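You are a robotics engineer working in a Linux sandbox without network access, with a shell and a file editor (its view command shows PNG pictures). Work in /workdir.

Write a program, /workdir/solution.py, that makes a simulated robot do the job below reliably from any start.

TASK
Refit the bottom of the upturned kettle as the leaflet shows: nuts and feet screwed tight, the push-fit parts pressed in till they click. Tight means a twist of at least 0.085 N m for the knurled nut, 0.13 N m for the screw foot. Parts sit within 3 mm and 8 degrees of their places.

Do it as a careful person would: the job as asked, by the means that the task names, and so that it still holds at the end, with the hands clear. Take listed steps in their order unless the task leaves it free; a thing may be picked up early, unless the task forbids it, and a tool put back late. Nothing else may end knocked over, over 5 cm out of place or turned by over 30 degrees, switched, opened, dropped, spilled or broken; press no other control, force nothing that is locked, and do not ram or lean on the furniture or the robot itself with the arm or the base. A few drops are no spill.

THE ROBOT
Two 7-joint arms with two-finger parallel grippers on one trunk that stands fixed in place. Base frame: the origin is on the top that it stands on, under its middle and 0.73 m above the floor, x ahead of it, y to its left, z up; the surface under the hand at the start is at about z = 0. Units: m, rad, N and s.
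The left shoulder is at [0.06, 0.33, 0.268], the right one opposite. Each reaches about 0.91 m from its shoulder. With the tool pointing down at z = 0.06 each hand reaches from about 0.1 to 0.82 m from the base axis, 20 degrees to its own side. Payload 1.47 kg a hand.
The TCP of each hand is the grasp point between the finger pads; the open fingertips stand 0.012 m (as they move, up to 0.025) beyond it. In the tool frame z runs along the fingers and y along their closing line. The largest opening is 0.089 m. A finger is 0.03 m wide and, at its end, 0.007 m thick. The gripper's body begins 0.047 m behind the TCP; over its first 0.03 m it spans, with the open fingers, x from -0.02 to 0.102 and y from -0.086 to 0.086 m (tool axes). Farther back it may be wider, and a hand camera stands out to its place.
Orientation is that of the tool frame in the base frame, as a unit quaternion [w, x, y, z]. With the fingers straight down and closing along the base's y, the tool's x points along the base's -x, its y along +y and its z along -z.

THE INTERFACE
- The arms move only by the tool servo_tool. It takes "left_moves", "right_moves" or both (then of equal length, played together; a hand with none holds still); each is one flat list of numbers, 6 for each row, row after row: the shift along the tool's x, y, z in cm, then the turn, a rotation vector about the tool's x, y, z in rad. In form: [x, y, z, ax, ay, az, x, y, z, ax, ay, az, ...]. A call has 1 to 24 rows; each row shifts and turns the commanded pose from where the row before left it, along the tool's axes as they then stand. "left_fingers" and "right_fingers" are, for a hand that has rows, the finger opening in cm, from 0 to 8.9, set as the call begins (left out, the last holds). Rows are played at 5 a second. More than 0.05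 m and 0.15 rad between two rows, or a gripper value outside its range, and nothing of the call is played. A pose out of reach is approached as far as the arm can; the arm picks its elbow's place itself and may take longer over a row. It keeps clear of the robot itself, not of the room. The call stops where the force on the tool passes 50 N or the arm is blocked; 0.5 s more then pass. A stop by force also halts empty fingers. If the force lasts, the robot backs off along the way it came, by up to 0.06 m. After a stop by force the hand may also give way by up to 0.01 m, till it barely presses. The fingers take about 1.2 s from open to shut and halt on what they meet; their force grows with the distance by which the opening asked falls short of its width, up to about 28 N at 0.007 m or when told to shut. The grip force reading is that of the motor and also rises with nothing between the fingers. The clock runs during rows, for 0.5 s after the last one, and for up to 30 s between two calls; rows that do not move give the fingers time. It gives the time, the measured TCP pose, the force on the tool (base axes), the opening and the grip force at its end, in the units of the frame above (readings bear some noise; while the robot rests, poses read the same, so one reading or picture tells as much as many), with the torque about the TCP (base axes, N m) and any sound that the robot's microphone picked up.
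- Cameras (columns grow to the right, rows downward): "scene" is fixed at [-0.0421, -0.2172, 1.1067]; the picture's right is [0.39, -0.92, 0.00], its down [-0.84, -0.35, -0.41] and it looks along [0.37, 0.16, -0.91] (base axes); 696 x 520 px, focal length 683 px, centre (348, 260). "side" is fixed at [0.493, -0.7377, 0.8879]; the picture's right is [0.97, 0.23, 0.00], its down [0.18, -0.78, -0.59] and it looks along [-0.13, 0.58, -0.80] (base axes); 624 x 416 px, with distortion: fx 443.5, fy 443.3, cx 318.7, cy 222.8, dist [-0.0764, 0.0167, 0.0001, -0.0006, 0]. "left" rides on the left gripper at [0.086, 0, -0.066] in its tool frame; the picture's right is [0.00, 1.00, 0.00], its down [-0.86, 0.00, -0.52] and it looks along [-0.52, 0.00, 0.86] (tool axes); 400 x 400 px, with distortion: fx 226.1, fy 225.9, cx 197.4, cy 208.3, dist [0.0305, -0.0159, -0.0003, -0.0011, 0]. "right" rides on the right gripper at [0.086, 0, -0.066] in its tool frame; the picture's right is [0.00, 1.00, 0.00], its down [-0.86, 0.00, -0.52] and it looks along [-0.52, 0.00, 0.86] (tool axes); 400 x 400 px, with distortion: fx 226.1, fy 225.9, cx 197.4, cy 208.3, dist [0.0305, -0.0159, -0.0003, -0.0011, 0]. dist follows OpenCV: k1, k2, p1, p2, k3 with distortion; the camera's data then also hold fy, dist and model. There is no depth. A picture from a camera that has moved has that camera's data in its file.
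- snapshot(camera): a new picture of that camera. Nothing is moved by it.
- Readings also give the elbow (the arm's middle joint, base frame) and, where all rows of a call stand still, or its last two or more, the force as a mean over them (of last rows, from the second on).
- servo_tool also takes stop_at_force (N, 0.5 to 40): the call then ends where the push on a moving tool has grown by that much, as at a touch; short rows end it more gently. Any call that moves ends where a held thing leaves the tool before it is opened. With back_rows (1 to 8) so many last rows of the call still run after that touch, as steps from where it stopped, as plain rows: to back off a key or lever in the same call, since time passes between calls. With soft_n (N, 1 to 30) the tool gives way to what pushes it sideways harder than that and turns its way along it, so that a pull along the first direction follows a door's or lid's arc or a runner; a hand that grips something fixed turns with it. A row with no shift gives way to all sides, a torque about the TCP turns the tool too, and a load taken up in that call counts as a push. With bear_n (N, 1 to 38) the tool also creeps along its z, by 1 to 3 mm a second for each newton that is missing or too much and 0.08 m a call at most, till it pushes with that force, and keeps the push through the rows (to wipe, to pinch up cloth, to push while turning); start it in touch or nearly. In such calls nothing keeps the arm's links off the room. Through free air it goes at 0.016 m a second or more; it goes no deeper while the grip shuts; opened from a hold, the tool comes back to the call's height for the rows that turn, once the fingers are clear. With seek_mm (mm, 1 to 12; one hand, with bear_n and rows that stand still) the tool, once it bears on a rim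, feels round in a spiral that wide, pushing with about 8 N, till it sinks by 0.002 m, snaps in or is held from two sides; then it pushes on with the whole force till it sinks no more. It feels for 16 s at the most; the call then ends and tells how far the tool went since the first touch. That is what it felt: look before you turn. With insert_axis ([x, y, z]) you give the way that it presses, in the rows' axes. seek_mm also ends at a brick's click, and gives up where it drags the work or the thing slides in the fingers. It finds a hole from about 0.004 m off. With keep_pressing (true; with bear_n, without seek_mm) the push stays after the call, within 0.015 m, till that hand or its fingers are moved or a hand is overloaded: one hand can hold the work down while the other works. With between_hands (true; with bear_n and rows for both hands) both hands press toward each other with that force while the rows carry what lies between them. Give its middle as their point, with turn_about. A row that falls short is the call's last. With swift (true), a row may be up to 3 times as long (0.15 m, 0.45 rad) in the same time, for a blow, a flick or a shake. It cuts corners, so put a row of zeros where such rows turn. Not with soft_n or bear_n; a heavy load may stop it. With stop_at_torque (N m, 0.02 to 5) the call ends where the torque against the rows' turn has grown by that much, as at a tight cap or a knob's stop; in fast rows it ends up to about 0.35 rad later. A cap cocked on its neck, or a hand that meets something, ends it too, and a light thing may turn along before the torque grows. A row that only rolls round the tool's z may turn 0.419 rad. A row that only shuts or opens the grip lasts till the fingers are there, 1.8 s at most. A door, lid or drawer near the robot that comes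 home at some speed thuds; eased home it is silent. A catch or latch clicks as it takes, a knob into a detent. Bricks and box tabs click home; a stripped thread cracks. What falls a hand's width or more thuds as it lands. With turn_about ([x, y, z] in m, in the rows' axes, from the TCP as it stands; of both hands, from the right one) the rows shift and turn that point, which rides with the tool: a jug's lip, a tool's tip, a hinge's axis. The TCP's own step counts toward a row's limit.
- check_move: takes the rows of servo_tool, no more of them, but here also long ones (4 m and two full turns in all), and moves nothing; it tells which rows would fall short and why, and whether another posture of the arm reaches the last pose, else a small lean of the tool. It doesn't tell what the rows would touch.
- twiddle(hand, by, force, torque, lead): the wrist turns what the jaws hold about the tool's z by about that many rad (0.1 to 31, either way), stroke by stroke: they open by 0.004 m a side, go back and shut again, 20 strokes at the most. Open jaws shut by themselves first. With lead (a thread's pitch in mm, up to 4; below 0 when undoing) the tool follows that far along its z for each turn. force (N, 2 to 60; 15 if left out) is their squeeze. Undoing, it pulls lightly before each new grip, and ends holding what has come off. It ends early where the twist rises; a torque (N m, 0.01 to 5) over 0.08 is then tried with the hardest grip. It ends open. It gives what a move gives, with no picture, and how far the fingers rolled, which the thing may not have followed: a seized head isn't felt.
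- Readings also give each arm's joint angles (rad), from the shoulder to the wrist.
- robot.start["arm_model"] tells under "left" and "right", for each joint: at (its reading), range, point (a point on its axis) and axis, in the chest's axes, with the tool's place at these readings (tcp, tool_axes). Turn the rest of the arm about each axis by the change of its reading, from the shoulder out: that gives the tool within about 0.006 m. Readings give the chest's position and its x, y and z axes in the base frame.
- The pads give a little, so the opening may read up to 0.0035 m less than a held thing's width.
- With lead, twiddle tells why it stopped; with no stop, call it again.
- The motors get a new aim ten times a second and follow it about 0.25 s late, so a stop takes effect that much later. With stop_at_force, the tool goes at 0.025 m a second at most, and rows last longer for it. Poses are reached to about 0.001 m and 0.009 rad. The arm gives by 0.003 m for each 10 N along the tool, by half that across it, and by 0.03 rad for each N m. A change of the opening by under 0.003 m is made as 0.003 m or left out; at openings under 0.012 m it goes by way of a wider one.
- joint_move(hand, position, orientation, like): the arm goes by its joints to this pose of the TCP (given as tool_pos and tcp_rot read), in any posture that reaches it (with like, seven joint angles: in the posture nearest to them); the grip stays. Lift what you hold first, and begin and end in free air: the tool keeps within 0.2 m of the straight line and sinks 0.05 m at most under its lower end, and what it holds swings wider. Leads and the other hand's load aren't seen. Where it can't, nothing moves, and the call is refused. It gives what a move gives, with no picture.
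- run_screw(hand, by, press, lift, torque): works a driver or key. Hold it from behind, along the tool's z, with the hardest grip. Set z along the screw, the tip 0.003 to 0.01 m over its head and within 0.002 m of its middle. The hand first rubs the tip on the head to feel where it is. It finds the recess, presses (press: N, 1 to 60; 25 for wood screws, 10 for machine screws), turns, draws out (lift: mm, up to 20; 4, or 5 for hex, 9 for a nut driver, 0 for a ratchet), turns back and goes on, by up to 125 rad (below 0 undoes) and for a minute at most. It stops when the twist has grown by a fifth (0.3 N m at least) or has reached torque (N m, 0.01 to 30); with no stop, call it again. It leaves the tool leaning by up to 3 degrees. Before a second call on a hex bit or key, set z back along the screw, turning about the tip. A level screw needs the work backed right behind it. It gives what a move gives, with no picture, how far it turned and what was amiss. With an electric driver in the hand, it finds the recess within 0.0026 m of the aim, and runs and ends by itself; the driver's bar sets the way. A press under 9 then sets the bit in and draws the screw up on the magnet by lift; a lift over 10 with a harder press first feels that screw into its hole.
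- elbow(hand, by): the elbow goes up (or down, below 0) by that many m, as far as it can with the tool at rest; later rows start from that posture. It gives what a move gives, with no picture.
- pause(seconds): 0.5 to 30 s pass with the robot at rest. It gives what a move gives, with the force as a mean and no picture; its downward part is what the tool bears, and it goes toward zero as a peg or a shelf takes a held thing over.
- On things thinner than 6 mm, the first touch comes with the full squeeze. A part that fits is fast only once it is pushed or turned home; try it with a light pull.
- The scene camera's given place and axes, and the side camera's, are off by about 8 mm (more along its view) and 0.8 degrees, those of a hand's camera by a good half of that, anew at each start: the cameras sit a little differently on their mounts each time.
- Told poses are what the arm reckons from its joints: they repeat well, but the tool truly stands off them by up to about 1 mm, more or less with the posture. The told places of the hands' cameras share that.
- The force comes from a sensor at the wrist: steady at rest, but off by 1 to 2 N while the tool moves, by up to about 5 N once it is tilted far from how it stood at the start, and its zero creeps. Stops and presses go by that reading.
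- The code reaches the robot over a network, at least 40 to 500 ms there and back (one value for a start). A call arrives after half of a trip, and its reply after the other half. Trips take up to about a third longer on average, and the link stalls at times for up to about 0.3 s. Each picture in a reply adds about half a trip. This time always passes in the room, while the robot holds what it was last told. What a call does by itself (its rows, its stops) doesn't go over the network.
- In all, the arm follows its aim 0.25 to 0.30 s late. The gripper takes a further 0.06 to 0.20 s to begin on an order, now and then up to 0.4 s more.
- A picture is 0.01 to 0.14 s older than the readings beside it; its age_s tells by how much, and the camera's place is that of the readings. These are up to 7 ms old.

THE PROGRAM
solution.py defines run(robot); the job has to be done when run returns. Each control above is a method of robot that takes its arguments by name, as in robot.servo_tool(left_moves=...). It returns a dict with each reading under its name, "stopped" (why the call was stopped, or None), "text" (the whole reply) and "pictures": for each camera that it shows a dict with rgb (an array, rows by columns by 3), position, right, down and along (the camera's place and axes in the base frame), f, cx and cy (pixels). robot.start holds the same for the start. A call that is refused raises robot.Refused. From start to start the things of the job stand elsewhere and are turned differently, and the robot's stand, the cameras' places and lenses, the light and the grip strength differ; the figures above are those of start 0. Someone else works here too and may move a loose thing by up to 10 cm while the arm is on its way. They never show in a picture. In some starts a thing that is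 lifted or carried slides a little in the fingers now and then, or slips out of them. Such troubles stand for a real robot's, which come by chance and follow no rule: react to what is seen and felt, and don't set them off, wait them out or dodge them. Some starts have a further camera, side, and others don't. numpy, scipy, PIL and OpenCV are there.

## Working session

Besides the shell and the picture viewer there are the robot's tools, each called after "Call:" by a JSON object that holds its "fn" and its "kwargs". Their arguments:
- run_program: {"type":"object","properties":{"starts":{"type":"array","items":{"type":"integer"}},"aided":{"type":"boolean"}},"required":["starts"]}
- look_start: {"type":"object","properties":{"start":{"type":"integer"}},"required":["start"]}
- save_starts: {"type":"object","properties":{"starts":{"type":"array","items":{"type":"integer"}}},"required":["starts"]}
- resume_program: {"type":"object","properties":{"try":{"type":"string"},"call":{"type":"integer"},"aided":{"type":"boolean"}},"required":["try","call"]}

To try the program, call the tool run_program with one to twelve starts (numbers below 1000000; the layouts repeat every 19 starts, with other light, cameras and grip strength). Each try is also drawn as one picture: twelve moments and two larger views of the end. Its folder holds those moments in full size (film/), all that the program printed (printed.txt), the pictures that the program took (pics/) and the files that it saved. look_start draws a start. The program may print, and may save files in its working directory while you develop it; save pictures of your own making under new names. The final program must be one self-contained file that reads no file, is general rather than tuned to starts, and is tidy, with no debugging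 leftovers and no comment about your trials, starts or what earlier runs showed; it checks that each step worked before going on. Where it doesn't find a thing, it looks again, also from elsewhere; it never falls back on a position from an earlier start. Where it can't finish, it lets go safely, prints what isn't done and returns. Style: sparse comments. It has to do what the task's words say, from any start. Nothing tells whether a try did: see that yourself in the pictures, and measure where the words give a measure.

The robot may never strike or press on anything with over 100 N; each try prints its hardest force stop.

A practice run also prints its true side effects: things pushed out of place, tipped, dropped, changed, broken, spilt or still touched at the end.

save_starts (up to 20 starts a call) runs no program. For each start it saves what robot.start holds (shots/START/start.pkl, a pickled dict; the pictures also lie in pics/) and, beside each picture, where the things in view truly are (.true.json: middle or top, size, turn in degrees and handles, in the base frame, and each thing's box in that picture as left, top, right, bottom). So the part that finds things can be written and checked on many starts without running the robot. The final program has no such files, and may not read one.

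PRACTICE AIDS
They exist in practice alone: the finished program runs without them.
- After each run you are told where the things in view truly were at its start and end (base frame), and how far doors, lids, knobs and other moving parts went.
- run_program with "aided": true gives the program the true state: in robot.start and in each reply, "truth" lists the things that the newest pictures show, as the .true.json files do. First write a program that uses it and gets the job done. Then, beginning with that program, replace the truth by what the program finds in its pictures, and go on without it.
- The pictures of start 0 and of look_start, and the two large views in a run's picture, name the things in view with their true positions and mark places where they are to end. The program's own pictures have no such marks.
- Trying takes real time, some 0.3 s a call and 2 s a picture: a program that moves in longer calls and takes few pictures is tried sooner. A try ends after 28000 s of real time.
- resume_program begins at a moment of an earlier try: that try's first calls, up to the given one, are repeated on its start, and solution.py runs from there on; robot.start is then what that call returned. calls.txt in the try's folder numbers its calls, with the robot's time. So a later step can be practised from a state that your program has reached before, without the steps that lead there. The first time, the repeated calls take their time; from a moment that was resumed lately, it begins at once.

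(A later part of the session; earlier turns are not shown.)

```bash
cd /workdir; cat dev/src/e_see.py dev/src/f_find.py
```

```text
# ---------------------------------------------------------------- matching shapes to pictures

def hand_solids(arm):
    gap, tip = arm.opening / 2 / MM, fingertip(arm.opening) / MM
    prisms = []
    for s in (-1, 1):
        prisms += [slab(31, 7.5, tip - 14, tip, 0, s * (gap + 3.8)), slab(32, 15, tip - 42, tip - 11, 0, s * (gap + 7.6)),
                   slab(36, 34, -50, tip - 32, 0, s * (gap + 19)), slab(40, 50, -75, -25, 0, s * (gap + 25))]
    return [(arm.pose, shape(*prisms, slab(76, 100, -60, -47)))]


class View:
    """A picture with its camera; lens corrects the told place of the camera."""

    def __init__(self, picture, lens=np.eye(4), screens=()):
        self.told = at(*picture["position"])
        self.told[:3, :3] = Rotation.from_matrix(np.array([picture["right"], picture["down"], picture["along"]]).T).as_matrix()
        self.pose = self.told @ lens
        self.focus = np.array([picture["f"], picture.get("fy", picture["f"])])
        self.centre = np.array([picture["cx"], picture["cy"]])
        self.dist = np.array(picture.get("dist", np.zeros(5)), float)
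        self.screens = list(screens)
        self.rgb = picture["rgb"].astype(np.float32)
        self.limits = np.array(self.rgb.shape[1::-1])
        self.soft = cv2.GaussianBlur(np.sqrt(self.rgb + 12) * 20, (0, 0), 0.7)
        self.slopes = np.dstack([cv2.Sobel(self.soft, cv2.CV_32F, 1 - k, k, scale=1 / 8) for k in (0, 1)])

    def pixels(self, local):
        z = np.maximum(local[..., 2], 1e-3)
        x, y = local[..., 0] / z, local[..., 1] / z
        k1, k2, p1, p2, k3 = self.dist
        r = np.minimum(x * x + y * y, 2.0)
        g = 1 + r * (k1 + r * (k2 + r * k3))
        return np.stack([x * g + 2 * p1 * x * y + p2 * (r + 2 * x * x), y * g + p1 * (r + 2 * y * y) + 2 * p2 * x * y], -1) * self.focus + self.centre

    def project(self, points):
        return self.pixels(carry(inv(self.pose), points))

    def holds(self, pixels, border=4):
        return ((pixels > border) & (pixels < self.limits - 1 - border)).all(-1)

    def rays(self, pixels):
        K = np.array([[self.focus[0], 0, self.centre[0]], [0, self.focus[1], self.centre[1]], [0, 0, 1]])
        flat = cv2.undistortPoints(np.array(pixels, float).reshape(-1, 1, 2), K, self.dist)[:, 0]
        rays = np.c_[flat, np.ones(len(flat))] @ self.pose[:3, :3].T
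        return rays / size(rays)[:, None]

    def on_level(self, pixels, z):
        rays = self.rays(pixels)
        return self.pose[:3, 3] + rays * (z - self.pose[2, 3]) / np.minimum(rays[:, 2:], -0.05)

    def shadow(self, solids, margin=0):
        """The pixels that solids cover."""
        mask = np.zeros(self.rgb.shape[:2], np.uint8)
        for pose, body in solids:
            back = inv(self.pose) @ pose
            for prism in body[body[:, 7] == 0]:
                rim = outline(prism, min(max(prism[2:4]) / 4, 0.02))[0]
                heights = np.linspace(*prism[5:7], 2 + int((prism[6] - prism[5]) / 0.02))
                local = carry(back, np.vstack([np.c_[rim, np.full(len(rim), z)] for z in heights]))
                local = local[local[:, 2] > 0.3 * size(local)]
                if len(local) > 2:
                    cv2.fillConvexPoly(mask, cv2.convexHull(np.int32(16 * self.pixels(local))), 1, shift=4)
        return cv2.dilate(mask, np.ones((2 * margin + 1,) * 2, np.uint8)) > 0

    def sees(self, points, solids=()):
        eye = self.pose[:3, 3]
        seen = self.holds(self.project(points))
        for pose, body in [*self.screens, *solids]:
            back = inv(pose)
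            seen[seen] = ~blocked(body, carry(back, points[seen]), carry(back, eye))
        return seen


def blocked(body, points, eye):
    """Whether a shape stands between points and the eye."""
    way = eye - points
    way /= size(way)[:, None]
    low, high = bounds(body)
    with np.errstate(divide="ignore", invalid="ignore"):
        a, b = (low - points) / way, (high - points) / way
    t, end = np.maximum(np.minimum(a, b).max(1), 0.7 * MM), np.maximum(a, b).min(1)
    hit = np.zeros(len(points), bool)
    for _ in range(40):
        live = np.flatnonzero((t < end) & ~hit)
        if not len(live):
            break
        d = depth(body, points[live] + way[live] * t[live, None])
        hit[live] = d < -0.05 * MM
        t[live] += np.maximum(d, 0.7 * MM)
    return hit


def sample(image, pixels, how=cv2.INTER_LINEAR):
    flat = pixels.reshape(-1, 2).astype(np.float32)
    count = len(flat)
    grid = np.resize(flat, (count // 1000 + 1, min(count + 1, 1000), 2)) if count else np.zeros((1, 1, 2), np.float32)
    out = cv2.remap(image, grid, None, how, borderMode=cv2.BORDER_REPLICATE)
    return out.reshape((-1,) + image.shape[2:])[:count].reshape(pixels.shape[:-1] + image.shape[2:])


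def outline(prism, spacing):
    x, y, hx, hy, r = prism[:5]
    points, normals = [], []
    for i, corner in enumerate(np.array([(1, 1), (-1, 1), (-1, -1), (1, -1)]) * (hx - r, hy - r)):
        count = max(int(round(r * np.pi / 2 / spacing)), 3 if hx == hy == r else 0)
        angle = (i + (np.arange(count) + 0.5) / max(count, 1)) * np.pi / 2
        out = np.c_[np.cos(angle), np.sin(angle)]
        side = np.round([np.cos((i + 1) * np.pi / 2), np.sin((i + 1) * np.pi / 2)])
        run = corner * (2 * np.abs(side) - 2)
        count = int(np.ceil(size(run) / spacing))
        points += [corner + out * r, corner + side * r + run * ((np.arange(count) + 0.5) / max(count, 1))[:, None]]
        normals += [out, np.tile(side, (count, 1))]
    return np.vstack(points) + (x, y), np.vstack(normals)


def edges(body, eye, spacing):
    """Points and directions of the rims and flanks of a shape that show from the eye."""
    points, along = [], []
    for prism in body:
        x, y, hx, hy, r, z0, z1, cut = prism
        step = spacing * (1 + min(hx, hy) / 0.04)
        rim, out = outline(prism, step)
        for z in {z0, z1, *([h for h in body[body[:, 7] == 0, 5:7].ravel() if z0 < h < z1] if cut else [])}:
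            points.append(np.c_[rim, np.full(len(rim), z)])
            along.append(np.c_[-out[:, 1], out[:, 0], np.zeros(len(rim))])
        corners = np.array([(x + a * (hx - r), y + b * (hy - r)) for a in (-1, 1) for b in (-1, 1)]) - eye[:2]
        if cut or size(corners).min() <= r:
            continue
        middle = np.arctan2(y - eye[1], x - eye[0])
        angle, half = wrap(np.arctan2(corners[:, 1], corners[:, 0]) - middle), np.arcsin(r / size(corners))
        heights = np.arange(z0 + step / 2, z1, step)
        for s in (-1, 1):
            j = np.argmax(s * angle + half)
            a = middle + angle[j] + s * half[j]
            flank = eye[:2] + size(corners[j]) * np.cos(half[j]) * np.array([np.cos(a), np.sin(a)])
            points.append(np.c_[np.tile(flank, (len(heights), 1)), heights])
            along.append(np.tile(UP, (len(heights), 1)))
    points, along = np.vstack(points), np.vstack(along)
    keep = np.abs(depth(body, points)) < 0.06 * MM
    keep[keep] = ~blocked(body, points[keep], eye)
    return points[keep], along[keep]


def shown_edges(view, body, pose, others=()):
    eye = carry(inv(pose), view.pose[:3, 3])
    points, along = edges(body, eye, 2.2 * size(eye) / view.focus[0])
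    seen = view.sees(carry(pose, points), others)
    return points[seen], along[seen]


def across(view, pose, points, along):
    """Pixels of edge points and the directions across the edges there."""
    pixels = view.project(carry(pose, points))
    run = view.project(carry(pose, points + along * 1e-4)) - pixels
    return pixels, run[..., ::-1] * (1, -1) / (size(run)[..., None] + 1e-9)


def edge_scores(view, poses, points, along):
    """How well the edges of a shape show in the picture, from 0 to 1, for each pose."""
    if not len(points):
        return np.zeros(len(poses))
    pixels, normals = across(view, poses, points, along)
    slopes = np.stack([sample(view.slopes[..., k:k + 3], pixels) for k in (0, 3)], -1)
    strong = size((slopes * normals[..., None, :]).sum(-1))
    wrong = size((slopes * normals[..., None, ::-1] * (1, -1)).sum(-1))
    net = np.maximum(strong - wrong, 0) * view.holds(pixels)
    return (net / (net + 8)).mean(-1)


def nearest_edges(view, pixels, normals, reach):
    steps = np.arange(-reach - 1, reach + 1.01, 0.5)
    line = pixels[:, None] + normals[:, None] * steps[:, None]
    side = normals[:, None, ::-1] * (1, -1)
    profile = sum(sample(view.soft, line + k * side, cv2.INTER_CUBIC) for k in (-1, 0, 1)) / 3
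    slope, steps = size(profile[:, 2:] - profile[:, :-2]), steps[1:-1]
    peaks = slope[:, 1:-1] * ((slope[:, 1:-1] >= slope[:, 2:]) & (slope[:, 1:-1] >= slope[:, :-2]))
    i, j = np.arange(len(pixels)), (peaks * np.exp(-1.4 * (steps[1:-1] / reach) ** 2)).argmax(1) + 1
    a, b, c = slope[i, j - 1], slope[i, j], slope[i, j + 1]
    offset = steps[j] + 0.25 * np.clip((a - c) / np.minimum(a - 2 * b + c, -1e-6), -1, 1)
    return offset, np.clip((peaks[i, j - 1] - 2.5) / 18, 0, 1)


def nudged(pose, step):
    """Shifts a pose and turns it about its own origin, both along the base's axes."""
    out = spin(*step[3:]) @ pose
    out[:3, 3] = pose[:3, 3] + step[:3]
    return out


FLAT = np.array([(1, 0, 0, 0, 0, 0), (0, 1, 0, 0, 0, 0), (0, 0, 0, 0, 0, 1)], float)


def refine(views, body, pose, freedom=FLAT, others=(), reaches=(3, 2, 1.5, 1.5), lens=None):
    """Fits a pose to the edges in pictures. Returns it, the share of edges that agree, and the lens if one is fitted too."""
    scale = np.where(size(freedom[:, :3]) > 0.5, 1e-4, 1e-4 / size(np.subtract(*bounds(body))) * 2)
    agree = 0.0
    for count, reach in enumerate(reaches):
        if count % 2 == 0:
            shown = [shown_edges(view, body, pose, others) for view in views]
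        rows, errors, weights = [], [], []
        for view, (points, along) in zip(views, shown):
            pixels, normals = across(view, pose, points, along)
            offset, weight = nearest_edges(view, pixels, normals, reach)
            tried = [inv(view.pose) @ nudged(pose, step) for step in freedom * scale[:, None]]
            if lens is not None:
                tried += [inv(view.pose @ frame(step[:3], step[3:])) @ pose for step in LENS_STEPS]
            rows.append(((view.pixels(carry(np.array(tried), points)) - pixels) * normals).sum(-1).T)
            errors.append(offset)
            weights.append(weight)
        J, error, weight = np.vstack(rows), np.concatenate(errors), np.concatenate(weights)
        if len(error) < 8:
            return pose, 0.0, lens
        step = np.zeros(J.shape[1])
        for width in (reach / 2, reach / 3, 0.5, 0.4):
            left = error - J @ step
            w = weight / (1 + (left / width) ** 2)
            step = np.linalg.solve(J.T @ (J * w[:, None]) + 2e-3 * np.eye(len(step)), J.T @ (w * error))
        agree = np.mean((np.abs(error - J @ step) < 0.8) * np.minimum(3 * weight, 1))
        pose = nudged(pose, (step[:len(scale)] * scale) @ freedom)
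        if lens is not None:
            change = step[len(scale):] @ LENS_STEPS
            lens = lens @ frame(change[:3], change[3:])
            for view in views:
                view.pose = view.told @ lens
    return pose, agree, lens


LENS_STEPS = np.diag([1e-4] * 3 + [5e-4] * 3)


def stepped(pose, steps):
    poses = np.tile(pose, (len(steps), 1, 1))
    poses[:, :3, :3] = Rotation.from_rotvec(steps[:, 3:]).as_matrix() @ pose[:3, :3]
    poses[:, :3, 3] += steps[:, :3]
    return poses


def search(views, body, pose, steps, others=(), every=1):
    """The best of the poses that lie these steps away."""
    poses = stepped(pose, steps)
    scores = sum(edge_scores(view, poses, *(a[::every] for a in shown_edges(view, body, pose, others))) for view in views)
    return poses[scores.argmax()]


def grid(freedom, *spans):
    """All steps of (extent, spacing) along each freedom."""
    ranges = [np.arange(-round(extent / step), round(extent / step) + 1) * step for extent, step in spans]
    return np.array(list(itertools.product(*ranges))) @ freedom[:len(spans)]


# ---------------------------------------------------------------- finding the big things

CELL = 2.5 * MM


def level_cells(middle, reach, width, z=0.0):
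    """A field of points on a level; rows run along the middle's x, columns along its y."""
    x, y = np.meshgrid(np.arange(-reach, reach, CELL), np.arange(-width, width, CELL), indexing="ij")
    return carry(middle, np.dstack([x, y, np.full_like(x, z)]))


def grain(view, cells, knee):
    """The edges that a picture shows on a level, as complex numbers with the angle of the slope doubled."""
    pixels = view.project(cells)
    plan = cv2.GaussianBlur(sample(view.soft, pixels), (0, 0), 1)
    slope = np.gradient(plan, axis=0) + 1j * np.gradient(plan, axis=1)
    doubled = (slope ** 2).sum(-1)
    return doubled / (np.abs(doubled) + knee ** 2) * view.holds(pixels)


def spot_circle(view, cells, radius, mask=1):
    """The middle of the most distinct circle on a level, and how distinct it is."""
    field = grain(view, cells, 6.0) * mask
    x, y = np.mgrid[-32:33, -32:33] * CELL
    ring = np.exp(2j * np.arctan2(y, x)) * (np.abs(np.hypot(x, y) - radius) < 0.005)
    votes = cv2.filter2D(field.real.copy(), -1, ring.real.copy()) + cv2.filter2D(field.imag.copy(), -1, ring.imag.copy())
    return cells.reshape(-1, 3)[votes.argmax()], votes.max() / np.abs(ring).sum()


def spot_kettle(view):
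    """The kettle's pose from one picture, and how well it fits."""
    pose = at(*spot_circle(view, level_cells(at(0.45), 0.5, 0.5, KETTLE_TOP), 0.07)[0])
    pose = search([view], KETTLE[:2], pose, grid(loose_freedom(view, pose), (0.006, 0.0015), (0.006, 0.0015), (0.02, 0.005)))
    steps = grid(FLAT[::-1], (0.14, 0.04), (0.003, 0.003), (0.003, 0.003))
    turned = [search([view], KETTLE[2:], pose @ at(yaw=yaw), steps) for yaw in np.arange(20) * 18 * DEG]
    turned.sort(key=lambda T: -edge_scores(view, T[None], *shown_edges(view, KETTLE[2:], T))[0])
    return max((match_kettle(view, T, 0.006) for T in turned[:3]), key=lambda fit: fit[1])


def loose_freedom(view, pose):
    """How a thing may seem shifted to a camera whose place is not known well."""
    towards = view.pose[:3, 3] - pose[:3, 3]
    return np.vstack([FLAT[:2], np.r_[towards / size(towards), 0, 0, 0], FLAT[2]])


def match_kettle(view, pose, span):
    free = loose_freedom(view, pose)
    pose = search([view], KETTLE, pose, grid(free, (span, 0.002), (span, 0.002), (span / 2, 0.007)), every=3)
    pose = search([view], KETTLE, pose, grid(free, (0.002, 0.001), (0.002, 0.001), (0.008, 0.004), (0.025, 0.025)))
    return refine([view], KETTLE, pose, free)[:2]


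def fit_lens(views, fits):
    """The camera's true place on the hand, and the kettle's pose, from the kettle as each picture alone shows it."""
    points = np.array([(x, y, z) for x in (-0.05, 0.05) for y in (-0.05, 0.05) for z in (0, 0.02)])
    shown = [view.project(carry(fit, points)) for view, fit in zip(views, fits)]

    def unpack(v):
        return frame(v[:3], v[3:6]), at(v[6], v[7], KETTLE_TOP, v[8])

    def errors(v):
        lens, kettle = unpack(v)
        off = [view.pixels(carry(inv(view.told @ lens) @ kettle, points)) - pixels for view, pixels in zip(views, shown)]
        return np.r_[np.ravel(off), v[:6] / 0.01]

    lens, kettle = unpack(optimize.least_squares(errors, np.r_[np.zeros(6), fits[0][:2, 3], heading(fits[0])], loss="soft_l1").x)
    for view in views:
        view.pose = view.told @ lens
    return refine(views, KETTLE, kettle, reaches=(2.5, 2, 1.5, 1.5), lens=lens)


def spot_cover(view, clear):
    """The cover's pose on the table, and how well it fits."""
    cells = level_cells(at(*view.on_level(view.centre, 0)[0]), 0.34, 0.34, 0.035)
    middle, distinct = spot_circle(view, cells, 0.0733, sample(np.float32(clear), view.project(cells)))
    pose = at(*middle[:2])
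    if distinct < 0.22:
        return pose, 0.0
    sight = np.arctan2(*(middle - view.pose[:3, 3])[1::-1])
    ways = np.c_[at(yaw=sight)[:2, :2].T, np.zeros((2, 4))]
    pose = search([view], COVER.body[:1], pose, grid(ways, (0.048, 0.002), (0.008, 0.002)))
    pose = refine([view], COVER.body[:1], pose, FLAT[:2])[0]
    points, along = shown_edges(view, COVER.body[[1, 4, 5, 6, 7]] * (1, 1, 1, 1, 1, 0, 0, 0) + (0, 0, 0, 0, 0, 0.035, 0.0351, 0), pose)
    poses = stepped(pose, grid(FLAT[::-1], (np.pi, 0.02), (0.001, 0.001), (0.001, 0.001)))
    pose = poses[edge_scores(view, poses, points, along).argmax()]
    return refine([view], COVER.body, pose)[:2]


def spot_leaflet(views, masks):
    """The pose of the leaflet's lower edge: its face covers most of what is less blue than the table."""
    maps = []
    for view, clear in zip(views, masks):
        warmth = np.log(cv2.GaussianBlur(view.rgb, (0, 0), 1.5) + 6) @ np.float32([0.15, 0.85, -1])
        maps.append(np.float32(np.clip((warmth - np.percentile(warmth[:240], 35)) / 0.05 - 1.6, -1, 1) * clear))
    pose = at(0.55)
    for count, spans in (9, [(0.3, 0.03), (0.5, 0.03), (1.3, 0.1)]), (24, [(0.035, 0.007), (0.035, 0.007), (0.1, 0.025)]):
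        shares = (np.arange(count) + 0.5) / count
        face = np.array([(0, 0.43 * (y - 0.5), 0.305 * z) for y in shares for z in shares])
        poses, scores = stepped(pose, grid(FLAT, *spans)), 0
        for view, warm in zip(views, maps):
            seen = inv(view.pose) @ poses @ LEAFLET_LEAN
            local = carry(seen, face)
            pixels = view.pixels(local)
            area = np.abs((seen[:, :3, 0] * seen[:, :3, 3]).sum(1, keepdims=True)) / np.maximum(local[..., 2], 0.25) ** 3
            scores = scores + (sample(warm, pixels) * view.holds(pixels) * area).sum(1)
        pose = poses[scores.argmax()]
    pose = search(views, LEAFLET, pose @ LEAFLET_LEAN, grid(FLAT, (0.015, 0.003), (0.036, 0.004), (0.12, 0.015)))
    return pose @ inv(LEAFLET_LEAN)


def spot_walls(views, masks, leaflet):
    """The feet of the walls behind and beside the leaflet, x pointing into them."""
    walls = []
    for middle, width in (at(0.3), 0.7), (at(-0.25, 0.4, yaw=np.pi / 2), 0.4), (at(-0.25, -0.4, yaw=-np.pi / 2), 0.4):
        cells = level_cells(leaflet @ middle, 0.16, width)
        fields = np.zeros((2,) + cells.shape[:2], np.float32)
        for view, mask in zip(views, masks):
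            pixels = view.project(cells)
            clear = sample(np.float32(mask), pixels) * view.holds(pixels)
            fields += [clear * grain(view, cells, 2.5).real, clear]
        found = []
        for yaw in np.arange(-4, 4.1, 0.5) * DEG:
            shear = np.float32([[1, 0, 0], [yaw, 1, -yaw * cells.shape[1] / 2]])
            line, count = (ndimage.uniform_filter1d(cv2.warpAffine(a, shear, a.shape[::-1]).sum(1), 5) for a in fields)
            line = line / (count + 60)
            row = np.argmax(line > 0.8 * line.max())
            found.append((line.max(), leaflet @ middle @ at(row * CELL - 0.16, yaw=yaw)))
        walls.append(max(found, key=lambda wall: wall[0]))
    note("WALLS", [(round(float(s), 2), w[:2, 3].round(3), round(heading(w) / DEG, 1)) for s, w in walls])  # DEV
    return [pose for strength, pose in walls if strength > 0.3]
```

```bash
cd /workdir; cat dev/src/g_spot.py dev/src/h_scene.py
```

```text
# ---------------------------------------------------------------- finding the parts

# Each paint against the table's colour: hue and its spread (degrees), strength and its spread (logarithmic).
PAINTS = {"white": (44, 9, 0.19, 0.3), "beige": (53, 7, 0.3, 0.22), "brass": (68, 9, 0.9, 0.45), "amber": (53, 6, 1.1, 0.3),
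          "rubber": (40, 6, 0.78, 0.25), "brown": (27, 8, 0.58, 0.35), "red": (7, 10, 1.05, 0.45), "green": (155, 22, 0.42, 0.5),
          "blue": (-114, 22, 0.5, 0.5), "wood": (45, 6, 0.6, 0.25), "dark": (25, 40, 0.14, 0.5)}
TINT_MIX = np.float32([[1, 0, 1 / 12], [-1, 1, 1 / 12], [0, -1, 1 / 12]])


class Thing:
    def __init__(self, kind, pose, trust):
        self.kind, self.pose, self.trust = kind, pose, trust
        self.rivals, self.evidence = [], []
        self.propped = self.doubtful = self.shifted = False
        self.width = None

    @property
    def middle(self):
        return carry(self.pose, self.kind.middle)

    @property
    def solid(self):
        return self.pose, self.kind.body

    @property
    def upright(self):
        return self.pose[2, 2] > 0.97

    def filling(self):
        """Points that fill the thing."""
        low, high = bounds(self.kind.body)
        points = np.stack(np.meshgrid(*np.linspace(low, high, 11).T), -1).reshape(-1, 3)
        return carry(self.pose, points[depth(self.kind.body, points) < 0.2 * MM])


def tints(view, clear):
    """How each pixel's colour (two numbers) and lightness differ from the table round it."""
    logs = np.log(cv2.GaussianBlur(view.rgb, (0, 0), 0.8) + 8) @ TINT_MIX
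    small, clear = cv2.resize(logs, None, fx=0.25, fy=0.25, interpolation=cv2.INTER_AREA), clear[2::4, 2::4]
    usual = np.median(small[clear], 0)
    plain = clear & (size((small - usual)[..., :2]) < 0.15)
    filled = small[tuple(ndimage.distance_transform_edt(~plain, return_distances=False, return_indices=True))]
    table = (cv2.medianBlur(np.uint8(np.clip((filled - usual) * 300 + 128, 0, 255)), 29) - 128.0) / 300 + usual
    for _ in range(2):
        weight = np.float32(clear & (size(small - table) < 0.05))[..., None] * np.ones(3)
        table = (cv2.GaussianBlur(small * weight, (0, 0), 3) + 0.03 * table) / (cv2.GaussianBlur(weight, (0, 0), 3) + 0.03)
    return logs - cv2.resize(np.float32(table), logs.shape[1::-1])


class Evidence:
    """For each pixel and paint a vote, from -1 (bare table) to 1."""

    def __init__(self, view, clear):
        self.view, self.clear = view, clear
        tint = tints(view, clear)
        colour = size(tint[..., :2])
        strength = np.hypot(colour, np.minimum(tint[..., 2], 0) * 0.5 * (colour < 0.25))
        peak = np.maximum(cv2.dilate(strength, np.ones((4, 4), np.uint8)), 0.13)
        peak = np.where(strength > 0.25, np.minimum(peak, 1.6 * strength), peak)
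        self.filled = np.clip((strength / peak - 0.52) * 6, -1, 1) * clear
        hue = np.degrees(np.arctan2(tint[..., 1], tint[..., 0]))
        self.votes = {}
        for paint, (own, spread, strong, leeway) in PAINTS.items():
            miss = (wrap(hue - own, 360) / spread) ** 2 + (np.log(peak / strong) / leeway) ** 2
            if paint in ("white", "beige", "dark"):
                miss += (np.maximum(tint[..., 2] + 0.04 if paint == "dark" else -tint[..., 2] - 0.06, 0) / 0.04) ** 2
            self.votes[paint] = np.float32(np.minimum(self.filled, 0) + np.maximum(self.filled, 0) * np.exp(-miss / 2))

    def stamps(self, kind, poses):
        """For each pose: the corner of a patch of the picture, and which prism shows in each of its pixels."""
        eyes = carry(np.linalg.inv(poses), self.view.pose[None, :3, 3])[:, 0]
        rims = []
        for prism in kind.body:
            rim = outline(prism, max(prism[2:4]) / 2.5)[0]
            rims.append(self.view.project(carry(poses, np.vstack([np.c_[rim, np.full(len(rim), np.clip(z, 0, kind.extent[2]))] for z in prism[5:7]]))))
        every = np.concatenate(rims, 1)
        centres = np.c_[kind.body[:, :2], kind.body[:, 5:7].mean(1)]
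        for i, eye in enumerate(eyes):
            corner = np.floor(every[i].min(0)).astype(int) - 5
            stamp = np.zeros(np.minimum(every[i].max(0) - corner + 6, 900).astype(int)[::-1], np.uint8)
            for j in np.argsort(-size(centres - eye)):
                if not kind.body[j, 7]:
                    cv2.fillConvexPoly(stamp, cv2.convexHull(np.int32(16 * shrunk(rims[j][i] - corner))), int(j) + 1, shift=4)
            if kind is SEAL:
                ends = [cv2.fillConvexPoly(0 * stamp, np.int32(16 * (end - corner)), 1, shift=4) for end in np.split(rims[1][i], 2)]
                stamp[ends[0] & ends[1] > 0] = 0
            yield corner, stamp

    def rate(self, kind, corner, stamp, reach=0):
        """The votes for a stamp at each shift within reach."""
        wide = np.array(stamp.shape[::-1]) + 2 * reach
        total = 0
        for paint in set(kind.paints):
            own = np.float32([0] + [paint == other for other in kind.paints])[stamp]
            total = total + cv2.matchTemplate(patch(self.votes[paint], corner - reach, wide), own, cv2.TM_CCORR)
        return total

    def candidates(self, kind, pixel, area):
        """The best pose for each way of resting that fits a patch of the kind's paint."""
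        for rest, period in kind.rests:
            origin = self.view.on_level(pixel, carry(rest, kind.middle)[2])[0] * (1, 1, 0)
            spacing = np.clip(0.005 / size(kind.extent[:2]) * 2, 0.08, 0.3)
            poses = np.array([at(*origin, yaw) @ rest for yaw in np.linspace(0, period, int(period / spacing) + 1, endpoint=False)])
            best = (0,)
            for pose, (corner, stamp) in zip(poses, self.stamps(kind, poses)):
                covers = np.count_nonzero(stamp)
                if not 0.12 * covers < area < 4 * covers:
                    break
                reach = int(2 + 0.5 * np.sqrt(covers))
                _, score, _, shift = cv2.minMaxLoc(self.rate(kind, corner, stamp, reach))
                if score > best[0]:
                    best = score, pose, corner, np.array(shift) - reach, stamp
            if best[0]:
                score, pose, corner, shift, stamp = best
                middle = carry(pose, kind.middle)
                pose = moved(pose, self.view.on_level(self.view.project(middle) + shift, middle[2])[0] - middle)
                yield score * (1 if rest is kind.rests[0][0] else 0.94), kind, pose, corner + shift, stamp

    def quality(self, kind, corner, stamp):
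        """Votes inside count for a thing; its paint running on round it, and pixels not seen, count against it."""
        wide, inside = stamp.shape[::-1], np.uint8(stamp > 0)
        near = cv2.dilate(inside, np.ones((9, 9), np.uint8)) > 0
        ring = near & ~cv2.dilate(inside, np.ones((3, 3), np.uint8)).astype(bool)
        spill = np.maximum(patch(self.votes[kind.paint], corner, wide)[ring], 0).mean()
        hidden = 1 - patch(np.float32(self.clear), corner, wide)[near].mean()
        return self.rate(kind, corner, stamp)[0, 0] / inside.sum() - 2 * spill - 0.5 * hidden

    def things(self):
        found, tried, whole = [], set(), copy.deepcopy(self.votes)
        for _ in range(2):
            options = []
            for paint, votes in self.votes.items():
                _, _, stats, centres = cv2.connectedComponentsWithStats(cv2.morphologyEx(np.uint8(votes > 0.35), cv2.MORPH_CLOSE, np.ones((3, 3))))
                for area, pixel in zip(stats[1:, 4], centres[1:]):
                    if area > 14 and (paint, *pixel) not in tried:
                        tried.add((paint, *pixel))
                        options += [option for kind in KINDS if kind.paint == paint for option in self.candidates(kind, pixel, area)]
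            for score, kind, pose, corner, stamp in sorted(options, key=lambda option: -option[0]):
                quality = self.quality(kind, corner, stamp)
                if quality > 0.25:
                    thing = Thing(kind, pose, quality)
                    thing.rivals = [Thing(other, T, votes / score) for votes, other, T, _, _ in options
                                    if score >= votes > 0.6 * score and size(carry(T, other.middle) - thing.middle) < 0.012]
                    found.append(thing)
                    self.forget(corner, stamp, kind)
        self.votes = whole
        return found

    def forget(self, corner, stamp, kind):
        shift = np.float32([[1, 0, corner[0]], [0, 1, corner[1]]])
        taken = cv2.warpAffine(cv2.dilate(stamp, np.ones((3, 3), np.uint8)), shift, tuple(self.view.limits), flags=cv2.INTER_NEAREST) > 0
        own = np.max([self.votes[paint] for paint in kind.paints], 0)
        for votes in self.votes.values():
            votes[taken & (votes < own + 0.7)] = 0


def shrunk(corners):
    """Takes off the half pixel that drawing a polygon adds."""
    out = corners - corners.mean(0)
    return corners - 0.5 * out / (size(out)[:, None] + 1e-6)


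def patch(image, corner, wide):
    """A part of an image, with zeros where it lies outside."""
    return cv2.warpAffine(image, np.float32([[1, 0, -corner[0]], [0, 1, -corner[1]]]), tuple(int(w) for w in wide), flags=cv2.INTER_NEAREST)


def centred(kind):
    """A kind's shape with its origin in the middle."""
    return kind.body - np.r_[kind.middle[:2], 0, 0, 0, kind.middle[2], kind.middle[2], 0]


def edge_score(views, body, pose, others=()):
    return np.mean([edge_scores(view, pose[None], *shown_edges(view, body, pose, others))[0] for view in views])


def sharpen(views, kind, pose, span=0.003):
    """Fits a part that rests on a level to the edges in pictures."""
    body, pose = centred(kind), pose @ at(*kind.middle)
    turns = bool(kind.period > 0 or abs(pose[2, 2]) < 0.9)
    swing = min(0.008 / size(kind.extent[:2]), 0.3)
    pose = search(views, body, pose, grid(FLAT, (span, 0.00075), (span, 0.00075), (swing * turns, swing / 3)), every=1 + (kind is COVER) * 3)
    return refine(views, body, pose, FLAT[:2 + turns], reaches=(2, 1.5, 1.5, 1.2))[0] @ at(*-kind.middle)


def sharpen_propped(views, kind, pose):
    """The same for a part that may lean or lie on something."""
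    body, pose = centred(kind), pose @ at(*kind.middle)
    sight = views[-1].pose[:3, 3] - pose[:3, 3]
    axis = np.cross(UP, pose[:3, 2 if abs(pose[2, 2]) < 0.7 else 0])
    free = np.vstack([np.r_[sight / sight[2], 0, 0, 0], np.r_[0, 0, 0, axis], FLAT])
    fits = []
    for step in grid(free, (0.006, 0.003), (0.5, 0.25)) + free[0] * 0.006:
        T = search(views, body, nudged(pose, step), grid(FLAT, (0.002, 0.001), (0.002, 0.001), (0.2, 0.1)), every=2)
        fits.append((edge_score(views, body, T), T))
    pose = max(fits, key=lambda fit: fit[0])[1]
    return refine(views, body, pose, np.vstack([FLAT, np.r_[UP, 0, 0, 0], free[1]]), reaches=(2, 1.5, 1.5, 1.2))[0] @ at(*-kind.middle)


def decide(thing):
    """Settles by edges and colours in close pictures which of its rivals a thing is."""
    views = [evidence.view for evidence in thing.evidence]
    rated = []
    for rival in thing.rivals:
        pose = (sharpen_propped if thing.propped and len(views) > 1 else sharpen)(views, rival.kind, rival.pose)
        votes = sum(evidence.rate(rival.kind, *next(evidence.stamps(rival.kind, pose[None])))[0, 0] for evidence in thing.evidence)
        rated.append((edge_score(views, rival.kind.body, pose), votes, rival.kind, pose))
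    most = max(1, *[votes for _, votes, _, _ in rated])
    rated = sorted([(sharp + 0.6 * votes / most, kind, pose) for sharp, votes, kind, pose in rated], key=lambda option: -option[0])
    note("decide", len(views), thing.propped, [(round(float(s), 2), k.name, T[2, :3].round(1).tolist()) for s, k, T in rated[:4]])  # DEV
    _, thing.kind, thing.pose = rated[0]
    close = len(rated) > 1 and rated[1][0] > rated[0][0] - 0.05
    thing.doubtful = len(views) < 2 and (close or thing.propped)
    if len(views) > 1 and not thing.propped:
        thing.pose = sharpen(views[-1:], thing.kind, thing.pose, 0.0015)


# ---------------------------------------------------------------- knowing the workplace

EYE_AXIS = np.array([-0.5176, 0.0, 0.8556])
ALIKE = {VENT: SPACER, FOOT: SPACER, PADDLE: RED_LINK}
LOW_THINGS = (at(), shape(slab(4000, 4000, -100, 34)))


def eye_pose(target, distance, yaw, tilt):
    """The tool pose from which the hand's camera looks at a target; at a tilt of 31 degrees it looks straight down."""
    T = at(*target, yaw) @ spin(y=tilt) @ DOWN
    return moved(T, -T[:3, :3] @ (EYE_AXIS * distance + CAMERA))


class Scene(Body):
    """What is known of the room, the kettle and the parts, and the looking that keeps it up to date."""

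    def __init__(self, robot):
        super().__init__(robot)
        self.kettle = None
        self.leaflet = None
        self.walls = []
        self.loose = []
        self.fitted = []
        x, y = np.mgrid[0:0.8:0.02, -0.56:0.57:0.02]
        self.cells = np.c_[x.ravel(), y.ravel(), 0 * x.ravel()]
        self.seen = np.zeros(len(self.cells), bool)
        self.bare = np.zeros(len(self.cells), bool)

    def solids(self):
        return self.room + [(self.kettle, KETTLE_HULL), LOW_THINGS] + [thing.solid for thing in self.known(COVER)]

    def known(self, kind):
        return sorted([thing for thing in self.loose if thing.kind is kind], key=lambda thing: -thing.trust)

    def assembly(self):
        """The kettle's top with the parts fitted so far, as one shape."""
        kinds = [step.kind for step in self.fitted]
        covered = COVER in kinds
        shown = self.fitted[kinds.index(SWITCH_ARM):] if covered else self.fitted
        bodies = [step.kind.body + np.r_[step.seat[:2, 3], 0, 0, 0, step.seat[2, 3], step.seat[2, 3], 0] for step in shown[::-1]]
        return np.vstack(bodies + [KETTLE[[0, -3, -2, -1]] if covered else KETTLE])

    def arm_solids(self):
        out = []
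        for arm in self.arms:
            centres = arm.link_centres(arm.chain(arm.q[None]))[0] / MM
            out.append((at(), shape(*[disc(2 * r, z - r, z + r, x, y) for (x, y, z), r in zip(centres, LINKS[:, 4])], disc(150, 0, 20, *arm.base[:2] / MM))))
        return out

    def view(self, arm, picture):
        view = View(picture, arm.lens, hand_solids(arm))
        view.arm, view.tool = arm, arm.pose
        view.robot = self.arm_solids() + [(self.other(arm).pose, shape(slab(150, 180, -160, 25, 35)))]
        view.held = [(arm.pose @ arm.held.pose, arm.held.kind.body)] if arm.held else []
        arm.last_view = view
        return view

    def look(self, arm):
        self.call("pause", seconds=0.5)
        reply = self.robot.snapshot(camera=arm.name)
        keep(self, arm, reply)  # DEV
        return self.view(arm, reply["pictures"][arm.name])

    def go(self, arm, goal, posture=None):
        self.park(self.other(arm))
        self.travel(arm, goal, posture)

    def map_room(self, views, margin):
        masks = [~view.shadow(view.screens + view.robot + [(self.kettle, KETTLE_BULK)], int(4 + margin / MM)) for view in views]
        self.leaflet = spot_leaflet(views[:4], masks[:4])
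        face = self.leaflet @ LEAFLET_LEAN
        self.walls = spot_walls(views, [mask & ~view.shadow([(face, LEAFLET)], 6) for view, mask in zip(views, masks)], self.leaflet)
        extra = margin / MM
        self.room = CAMERA_STAND + [
            (face, shape(slab(60, 436 + 2 * extra, 0, 308 + extra, 27 - extra))), (self.leaflet, shape(slab(140, 436, 0, 130, 140))),
            *[(wall, shape(slab(1000, 4000, 0, 2000, 485 - extra))) for wall in self.walls]]
        self.plan_parking()

    def get_bearings(self):
        """Finds the kettle and the room from where the hands stand, then learns where the cameras sit."""
        views = [self.view(arm, self.robot.start["pictures"][arm.name]) for arm in self.arms]
        for arm in self.arms:
            q = np.r_[arm.q[:6], wrap(arm.q[6] + 80 * DEG)]
            q[6] = np.clip(q[6], arm.low[6] + 0.1, arm.high[6] - 0.1)
            self.swing(arm, q, arm.pose @ inv(arm.tool(arm.q[None])[0]) @ arm.tool(q[None])[0])
            views.append(self.look(arm))
        fits = []
        for view in views[1], views[0], views[3], views[2]:
            fits.append(spot_kettle(view))
            if fits[-1][1] > 0.6:
                break
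        pose, agree = max(fits, key=lambda fit: fit[1])
        if agree < 0.3:
            raise Trouble("the kettle is not to be seen")
        self.kettle = at(*pose[:2, 3], KETTLE_TOP, heading(pose))
        self.map_room(views, 0.018)
        for arm in self.arms:
            views += self.calibrate(arm)
        for view in views:
            view.pose = view.told @ view.arm.lens
        self.map_room(views, 0.0)
        return views

    def calibrate(self, arm):
        views, fits, yaws = [], [], []
        for distance, tilt in [(0.19, 0), (0.19, 31), (0.19, 0), (0.24, 15), (0.2, 20), (0.2, 0), (0.21, 31), (0.22, 10)]:
            goals = [eye_pose(self.kettle[:3, 3], distance, yaw, tilt * DEG) for yaw in ROUND[::2]]
            Q, costs = self.postures(arm, goals)
            for yaw in yaws:
                costs += 2 * np.maximum(np.cos(ROUND[::2] - yaw) + 0.3, 0) ** 2
            costs[self.gaps(arm, Q)[1] < 0.018] = np.inf
            best = costs.argmin()
            if not np.isfinite(costs[best]):
                continue
            self.go(arm, goals[best], Q[best])
            view = self.look(arm)
            fit, agree = match_kettle(view, self.kettle, 0.028)
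            note("CAL", arm.name, round(ROUND[::2][best] / DEG), (fit[:3, 3] / MM).round(1), round(heading(fit) / DEG, 1), round(agree, 2))  # DEV
            if agree > 0.45:
                views.append(view)
                fits.append(fit)
                yaws.append(ROUND[::2][best])
            if len(views) >= 4:
                kettle, agree, lens = fit_lens(views, fits)
                note("LENS", arm.name, (lens[:3, 3] / MM).round(2), (turn_of(lens) / DEG).round(2), (kettle[:3, 3] / MM).round(2), round(heading(kettle) / DEG, 2), round(agree, 2))  # DEV
                if agree > 0.5:
                    self.kettle, arm.lens = kettle, lens
                    return views
        raise Trouble("the %s camera does not show the kettle well" % arm.name)

    def table_mask(self, view):
        """The pixels in which nothing hides the table."""
        standing = [(self.kettle, KETTLE_HULL), (self.leaflet @ LEAFLET_LEAN, LEAFLET), (self.leaflet, shape(slab(160, 430, 0, 2, 78)))]
        hidden = view.shadow(view.screens + view.robot + view.held, 5) | view.shadow(CAMERA_STAND + standing, 3)
        rows, columns = np.indices(hidden.shape)
        points = view.on_level(np.dstack([columns, rows]), 0).reshape(hidden.shape + (3,))
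        for wall in self.walls:
            hidden |= carry(inv(wall), points)[..., 0] > -0.004
        return ~hidden & (size(points - view.pose[:3, 3]) < 0.62)

    def well_seen(self, view, points):
        way = view.pose[:3, 3] - points
        return view.holds(view.project(points), 14) & (size(way) < 0.43) & (way[:, 2] > 0.66 * size(way))

    def scan(self, view):
        """Brings the list of loose things up to date with a picture; returns the things that it shows."""
        clear = self.table_mask(view)
        if clear.mean() < 0.04:
            return []
        found = self.scan_cover(view, clear)
        clear &= ~view.shadow([thing.solid for thing in self.known(COVER)], 4)
        if clear.mean() < 0.02:
            return found
        evidence = Evidence(view, clear)
        bare = np.float32(evidence.filled < -0.5)
        pixels, shown = view.project(self.cells), self.well_seen(view, self.cells)
        shown &= sample(cv2.erode(np.float32(clear), np.ones((7, 7))), pixels) > 0.5
        self.seen |= shown
        self.bare[shown] = sample(cv2.blur(bare, (11, 11)), pixels[shown]) > 0.85

        def gone(thing):
            spots = view.project(thing.filling())
            return thing.kind is not COVER and size(thing.middle - view.pose[:3, 3]) < 0.45 and np.mean(sample(bare, spots) * view.holds(spots)) > 0.7

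        earlier = [thing for thing in self.loose if not gone(thing)]
        for thing in evidence.things():
            distance = size(thing.middle - view.pose[:3, 3])
            thing.trust *= min(1, 0.2 / distance)
            thing.evidence = [evidence] if distance < 0.2 else []
            reach = 0.006 + 0.3 * max(thing.kind.extent[:2])
            same = [old for old in earlier if size((old.middle - thing.middle)[:2]) < reach and ALIKE.get(old.kind, old.kind) is ALIKE.get(thing.kind, thing.kind)]
            if thing.evidence and thing.trust > 0.4 or all(thing.trust > old.trust for old in same):
                earlier = [old for old in earlier if old not in same]
                found.append(thing)
        self.loose = earlier + [thing for thing in found if thing not in earlier]
        note("scan", [(t.kind.name, (t.middle / MM).round().tolist(), round(float(t.trust), 2)) for t in found])  # DEV
        return found

    def scan_cover(self, view, clear):
        if any(step.kind is COVER for step in self.fitted) or any(arm.held and arm.held.kind is COVER for arm in self.arms):
            return []

        def share_shown(pose):
            rim = view.project(carry(pose, np.c_[0.07 * np.cos(ROUND), 0.07 * np.sin(ROUND), 0.035 + 0 * ROUND]))
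            return np.mean(sample(np.float32(clear), rim) * view.holds(rim))

        pose, agree = spot_cover(view, clear)
        cover = Thing(COVER, pose, agree * share_shown(pose) * (agree > 0.5))
        for old in self.known(COVER):
            if cover.trust > 0.35 or cover.trust > old.trust or (share_shown(old.pose) > 0.55 and apart(old.pose, pose) > 0.02):
                self.loose.remove(old)
        if cover.trust < 0.15 or self.known(COVER):
            return []
        self.loose.append(cover)
        return [cover]

    def survey(self, enough, near=None, distance=0.3):
        """Looks at the table piece by piece, the largest unseen piece first, or those near a given place."""
        solids = self.room + [(self.kettle, KETTLE_BULK)]
        wanted = np.minimum(*[size(self.cells - arm.base) for arm in self.arms]) < 0.72
        wanted &= clearance(solids, (self.cells + 0.005 * UP)[:, None], 0.0) > 0.008
        wanted &= np.minimum(*[size(self.cells - arm.base) for arm in self.arms]) > 0.085
        worth = wanted * (1 if near is None else 1 + 12.0 * (size((self.cells - near)[:, :2]) < 0.12))
        plans = []
        for arm in self.arms:
            targets = self.cells[self.random.choice(len(worth), 110, p=worth / worth.sum())]
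            goals = [eye_pose(target, distance, self.random.uniform(0, 2 * np.pi), self.random.choice([10, 31]) * DEG) for target in targets]
            Q, costs = self.postures(arm, goals)
            costs[self.gaps(arm, Q)[1] < 0.025] = np.inf
            for goal, q, cost in zip(goals, Q, costs):
                if cost < 3:
                    view = copy.copy(arm.last_view)
                    view.pose = goal @ inv(view.tool) @ view.pose
                    view.screens = [(goal, view.screens[0][1])]
                    shown = wanted & self.well_seen(view, self.cells)
                    shown[shown] = view.sees(self.cells[shown] + 0.003 * UP, self.room[:3] + [(self.kettle, KETTLE_HULL)])
                    plans.append((arm, goal, q, cost, shown))
        last = None
        while plans and not enough():
            gains = [worth[shown & ~self.seen].sum() * (1 if arm is last else 0.6) / (1 + 0.3 * cost) for arm, _, _, cost, shown in plans]
            last, goal, q, _, shown = plans.pop(int(np.argmax(gains)))
            note("SURVEY", last.name, (shown & ~self.seen).sum(), "left", (wanted & ~self.seen).sum(), len(plans))  # DEV
            if worth[shown & ~self.seen].sum() < 4:
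                break
            try:
                self.go(last, goal, q)
            except Trouble:
                continue
            self.scan(self.look(last))
            worth = worth * np.where(shown, 0.4, 1)

    def find(self, kind, near=None):
        for distance in 0.3, 0.3, 0.2:
            if not self.known(kind):
                self.seen[:] = False
                self.survey(lambda: self.known(kind), near, distance)
        if not self.known(kind):
            raise Lost("no %s is to be seen" % kind.name)
        return self.known(kind)[0]

    def examine(self, arm, thing):
        """Takes a close look at a thing; returns it as it is now, or None where it is no longer there."""
        view = self.look(arm)
        found = [new for new in self.scan(view) if ALIKE.get(new.kind, new.kind) is ALIKE.get(thing.kind, thing.kind)]
        new = min(found, key=lambda new: size(new.middle - thing.middle), default=None)
        if new is None or size(new.middle - thing.middle) > 0.012 + 0.3 * max(thing.kind.extent):
            self.loose = [old for old in self.loose if old is not thing]
            return None
        self.loose = [old for old in self.loose if old is not thing or old is new]
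        if new.kind is COVER:
            new.pose = sharpen([view], COVER, new.pose, 0.0015)
        elif new.evidence:
            others = [old.solid for old in self.loose if old is not new and old.kind is not COVER]
            new.propped = clearance(others, new.filling()[None], 0.0)[0] < 1.5 * MM
            if size(new.middle - thing.middle) < 0.014:
                new.evidence = [old for old in thing.evidence if old.view.arm is arm and apart(old.view.pose, view.pose) > 0.04][-2:] + new.evidence
            decide(new)
        return new if new.kind is thing.kind else None

    def track_kettle(self, view, span=0.004):
        """Measures the kettle anew, since it is loose in its cradle."""
        body = self.assembly()
        pose = search([view], body, self.kettle, grid(FLAT, (span, 0.001), (span, 0.001), (8 * span, 0.016)), view.held, every=2)
        pose, agree, _ = refine([view], body, pose, others=view.held)
        note("kettle", (pose[:2, 3] / MM).round(2), round(heading(pose) / DEG, 2), round(agree, 2))  # DEV
        if agree > 0.33:
            self.kettle = pose
        elif span < 0.01:
            self.track_kettle(view, 0.012)
        else:
            raise Trouble("the kettle is not where it was")
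```

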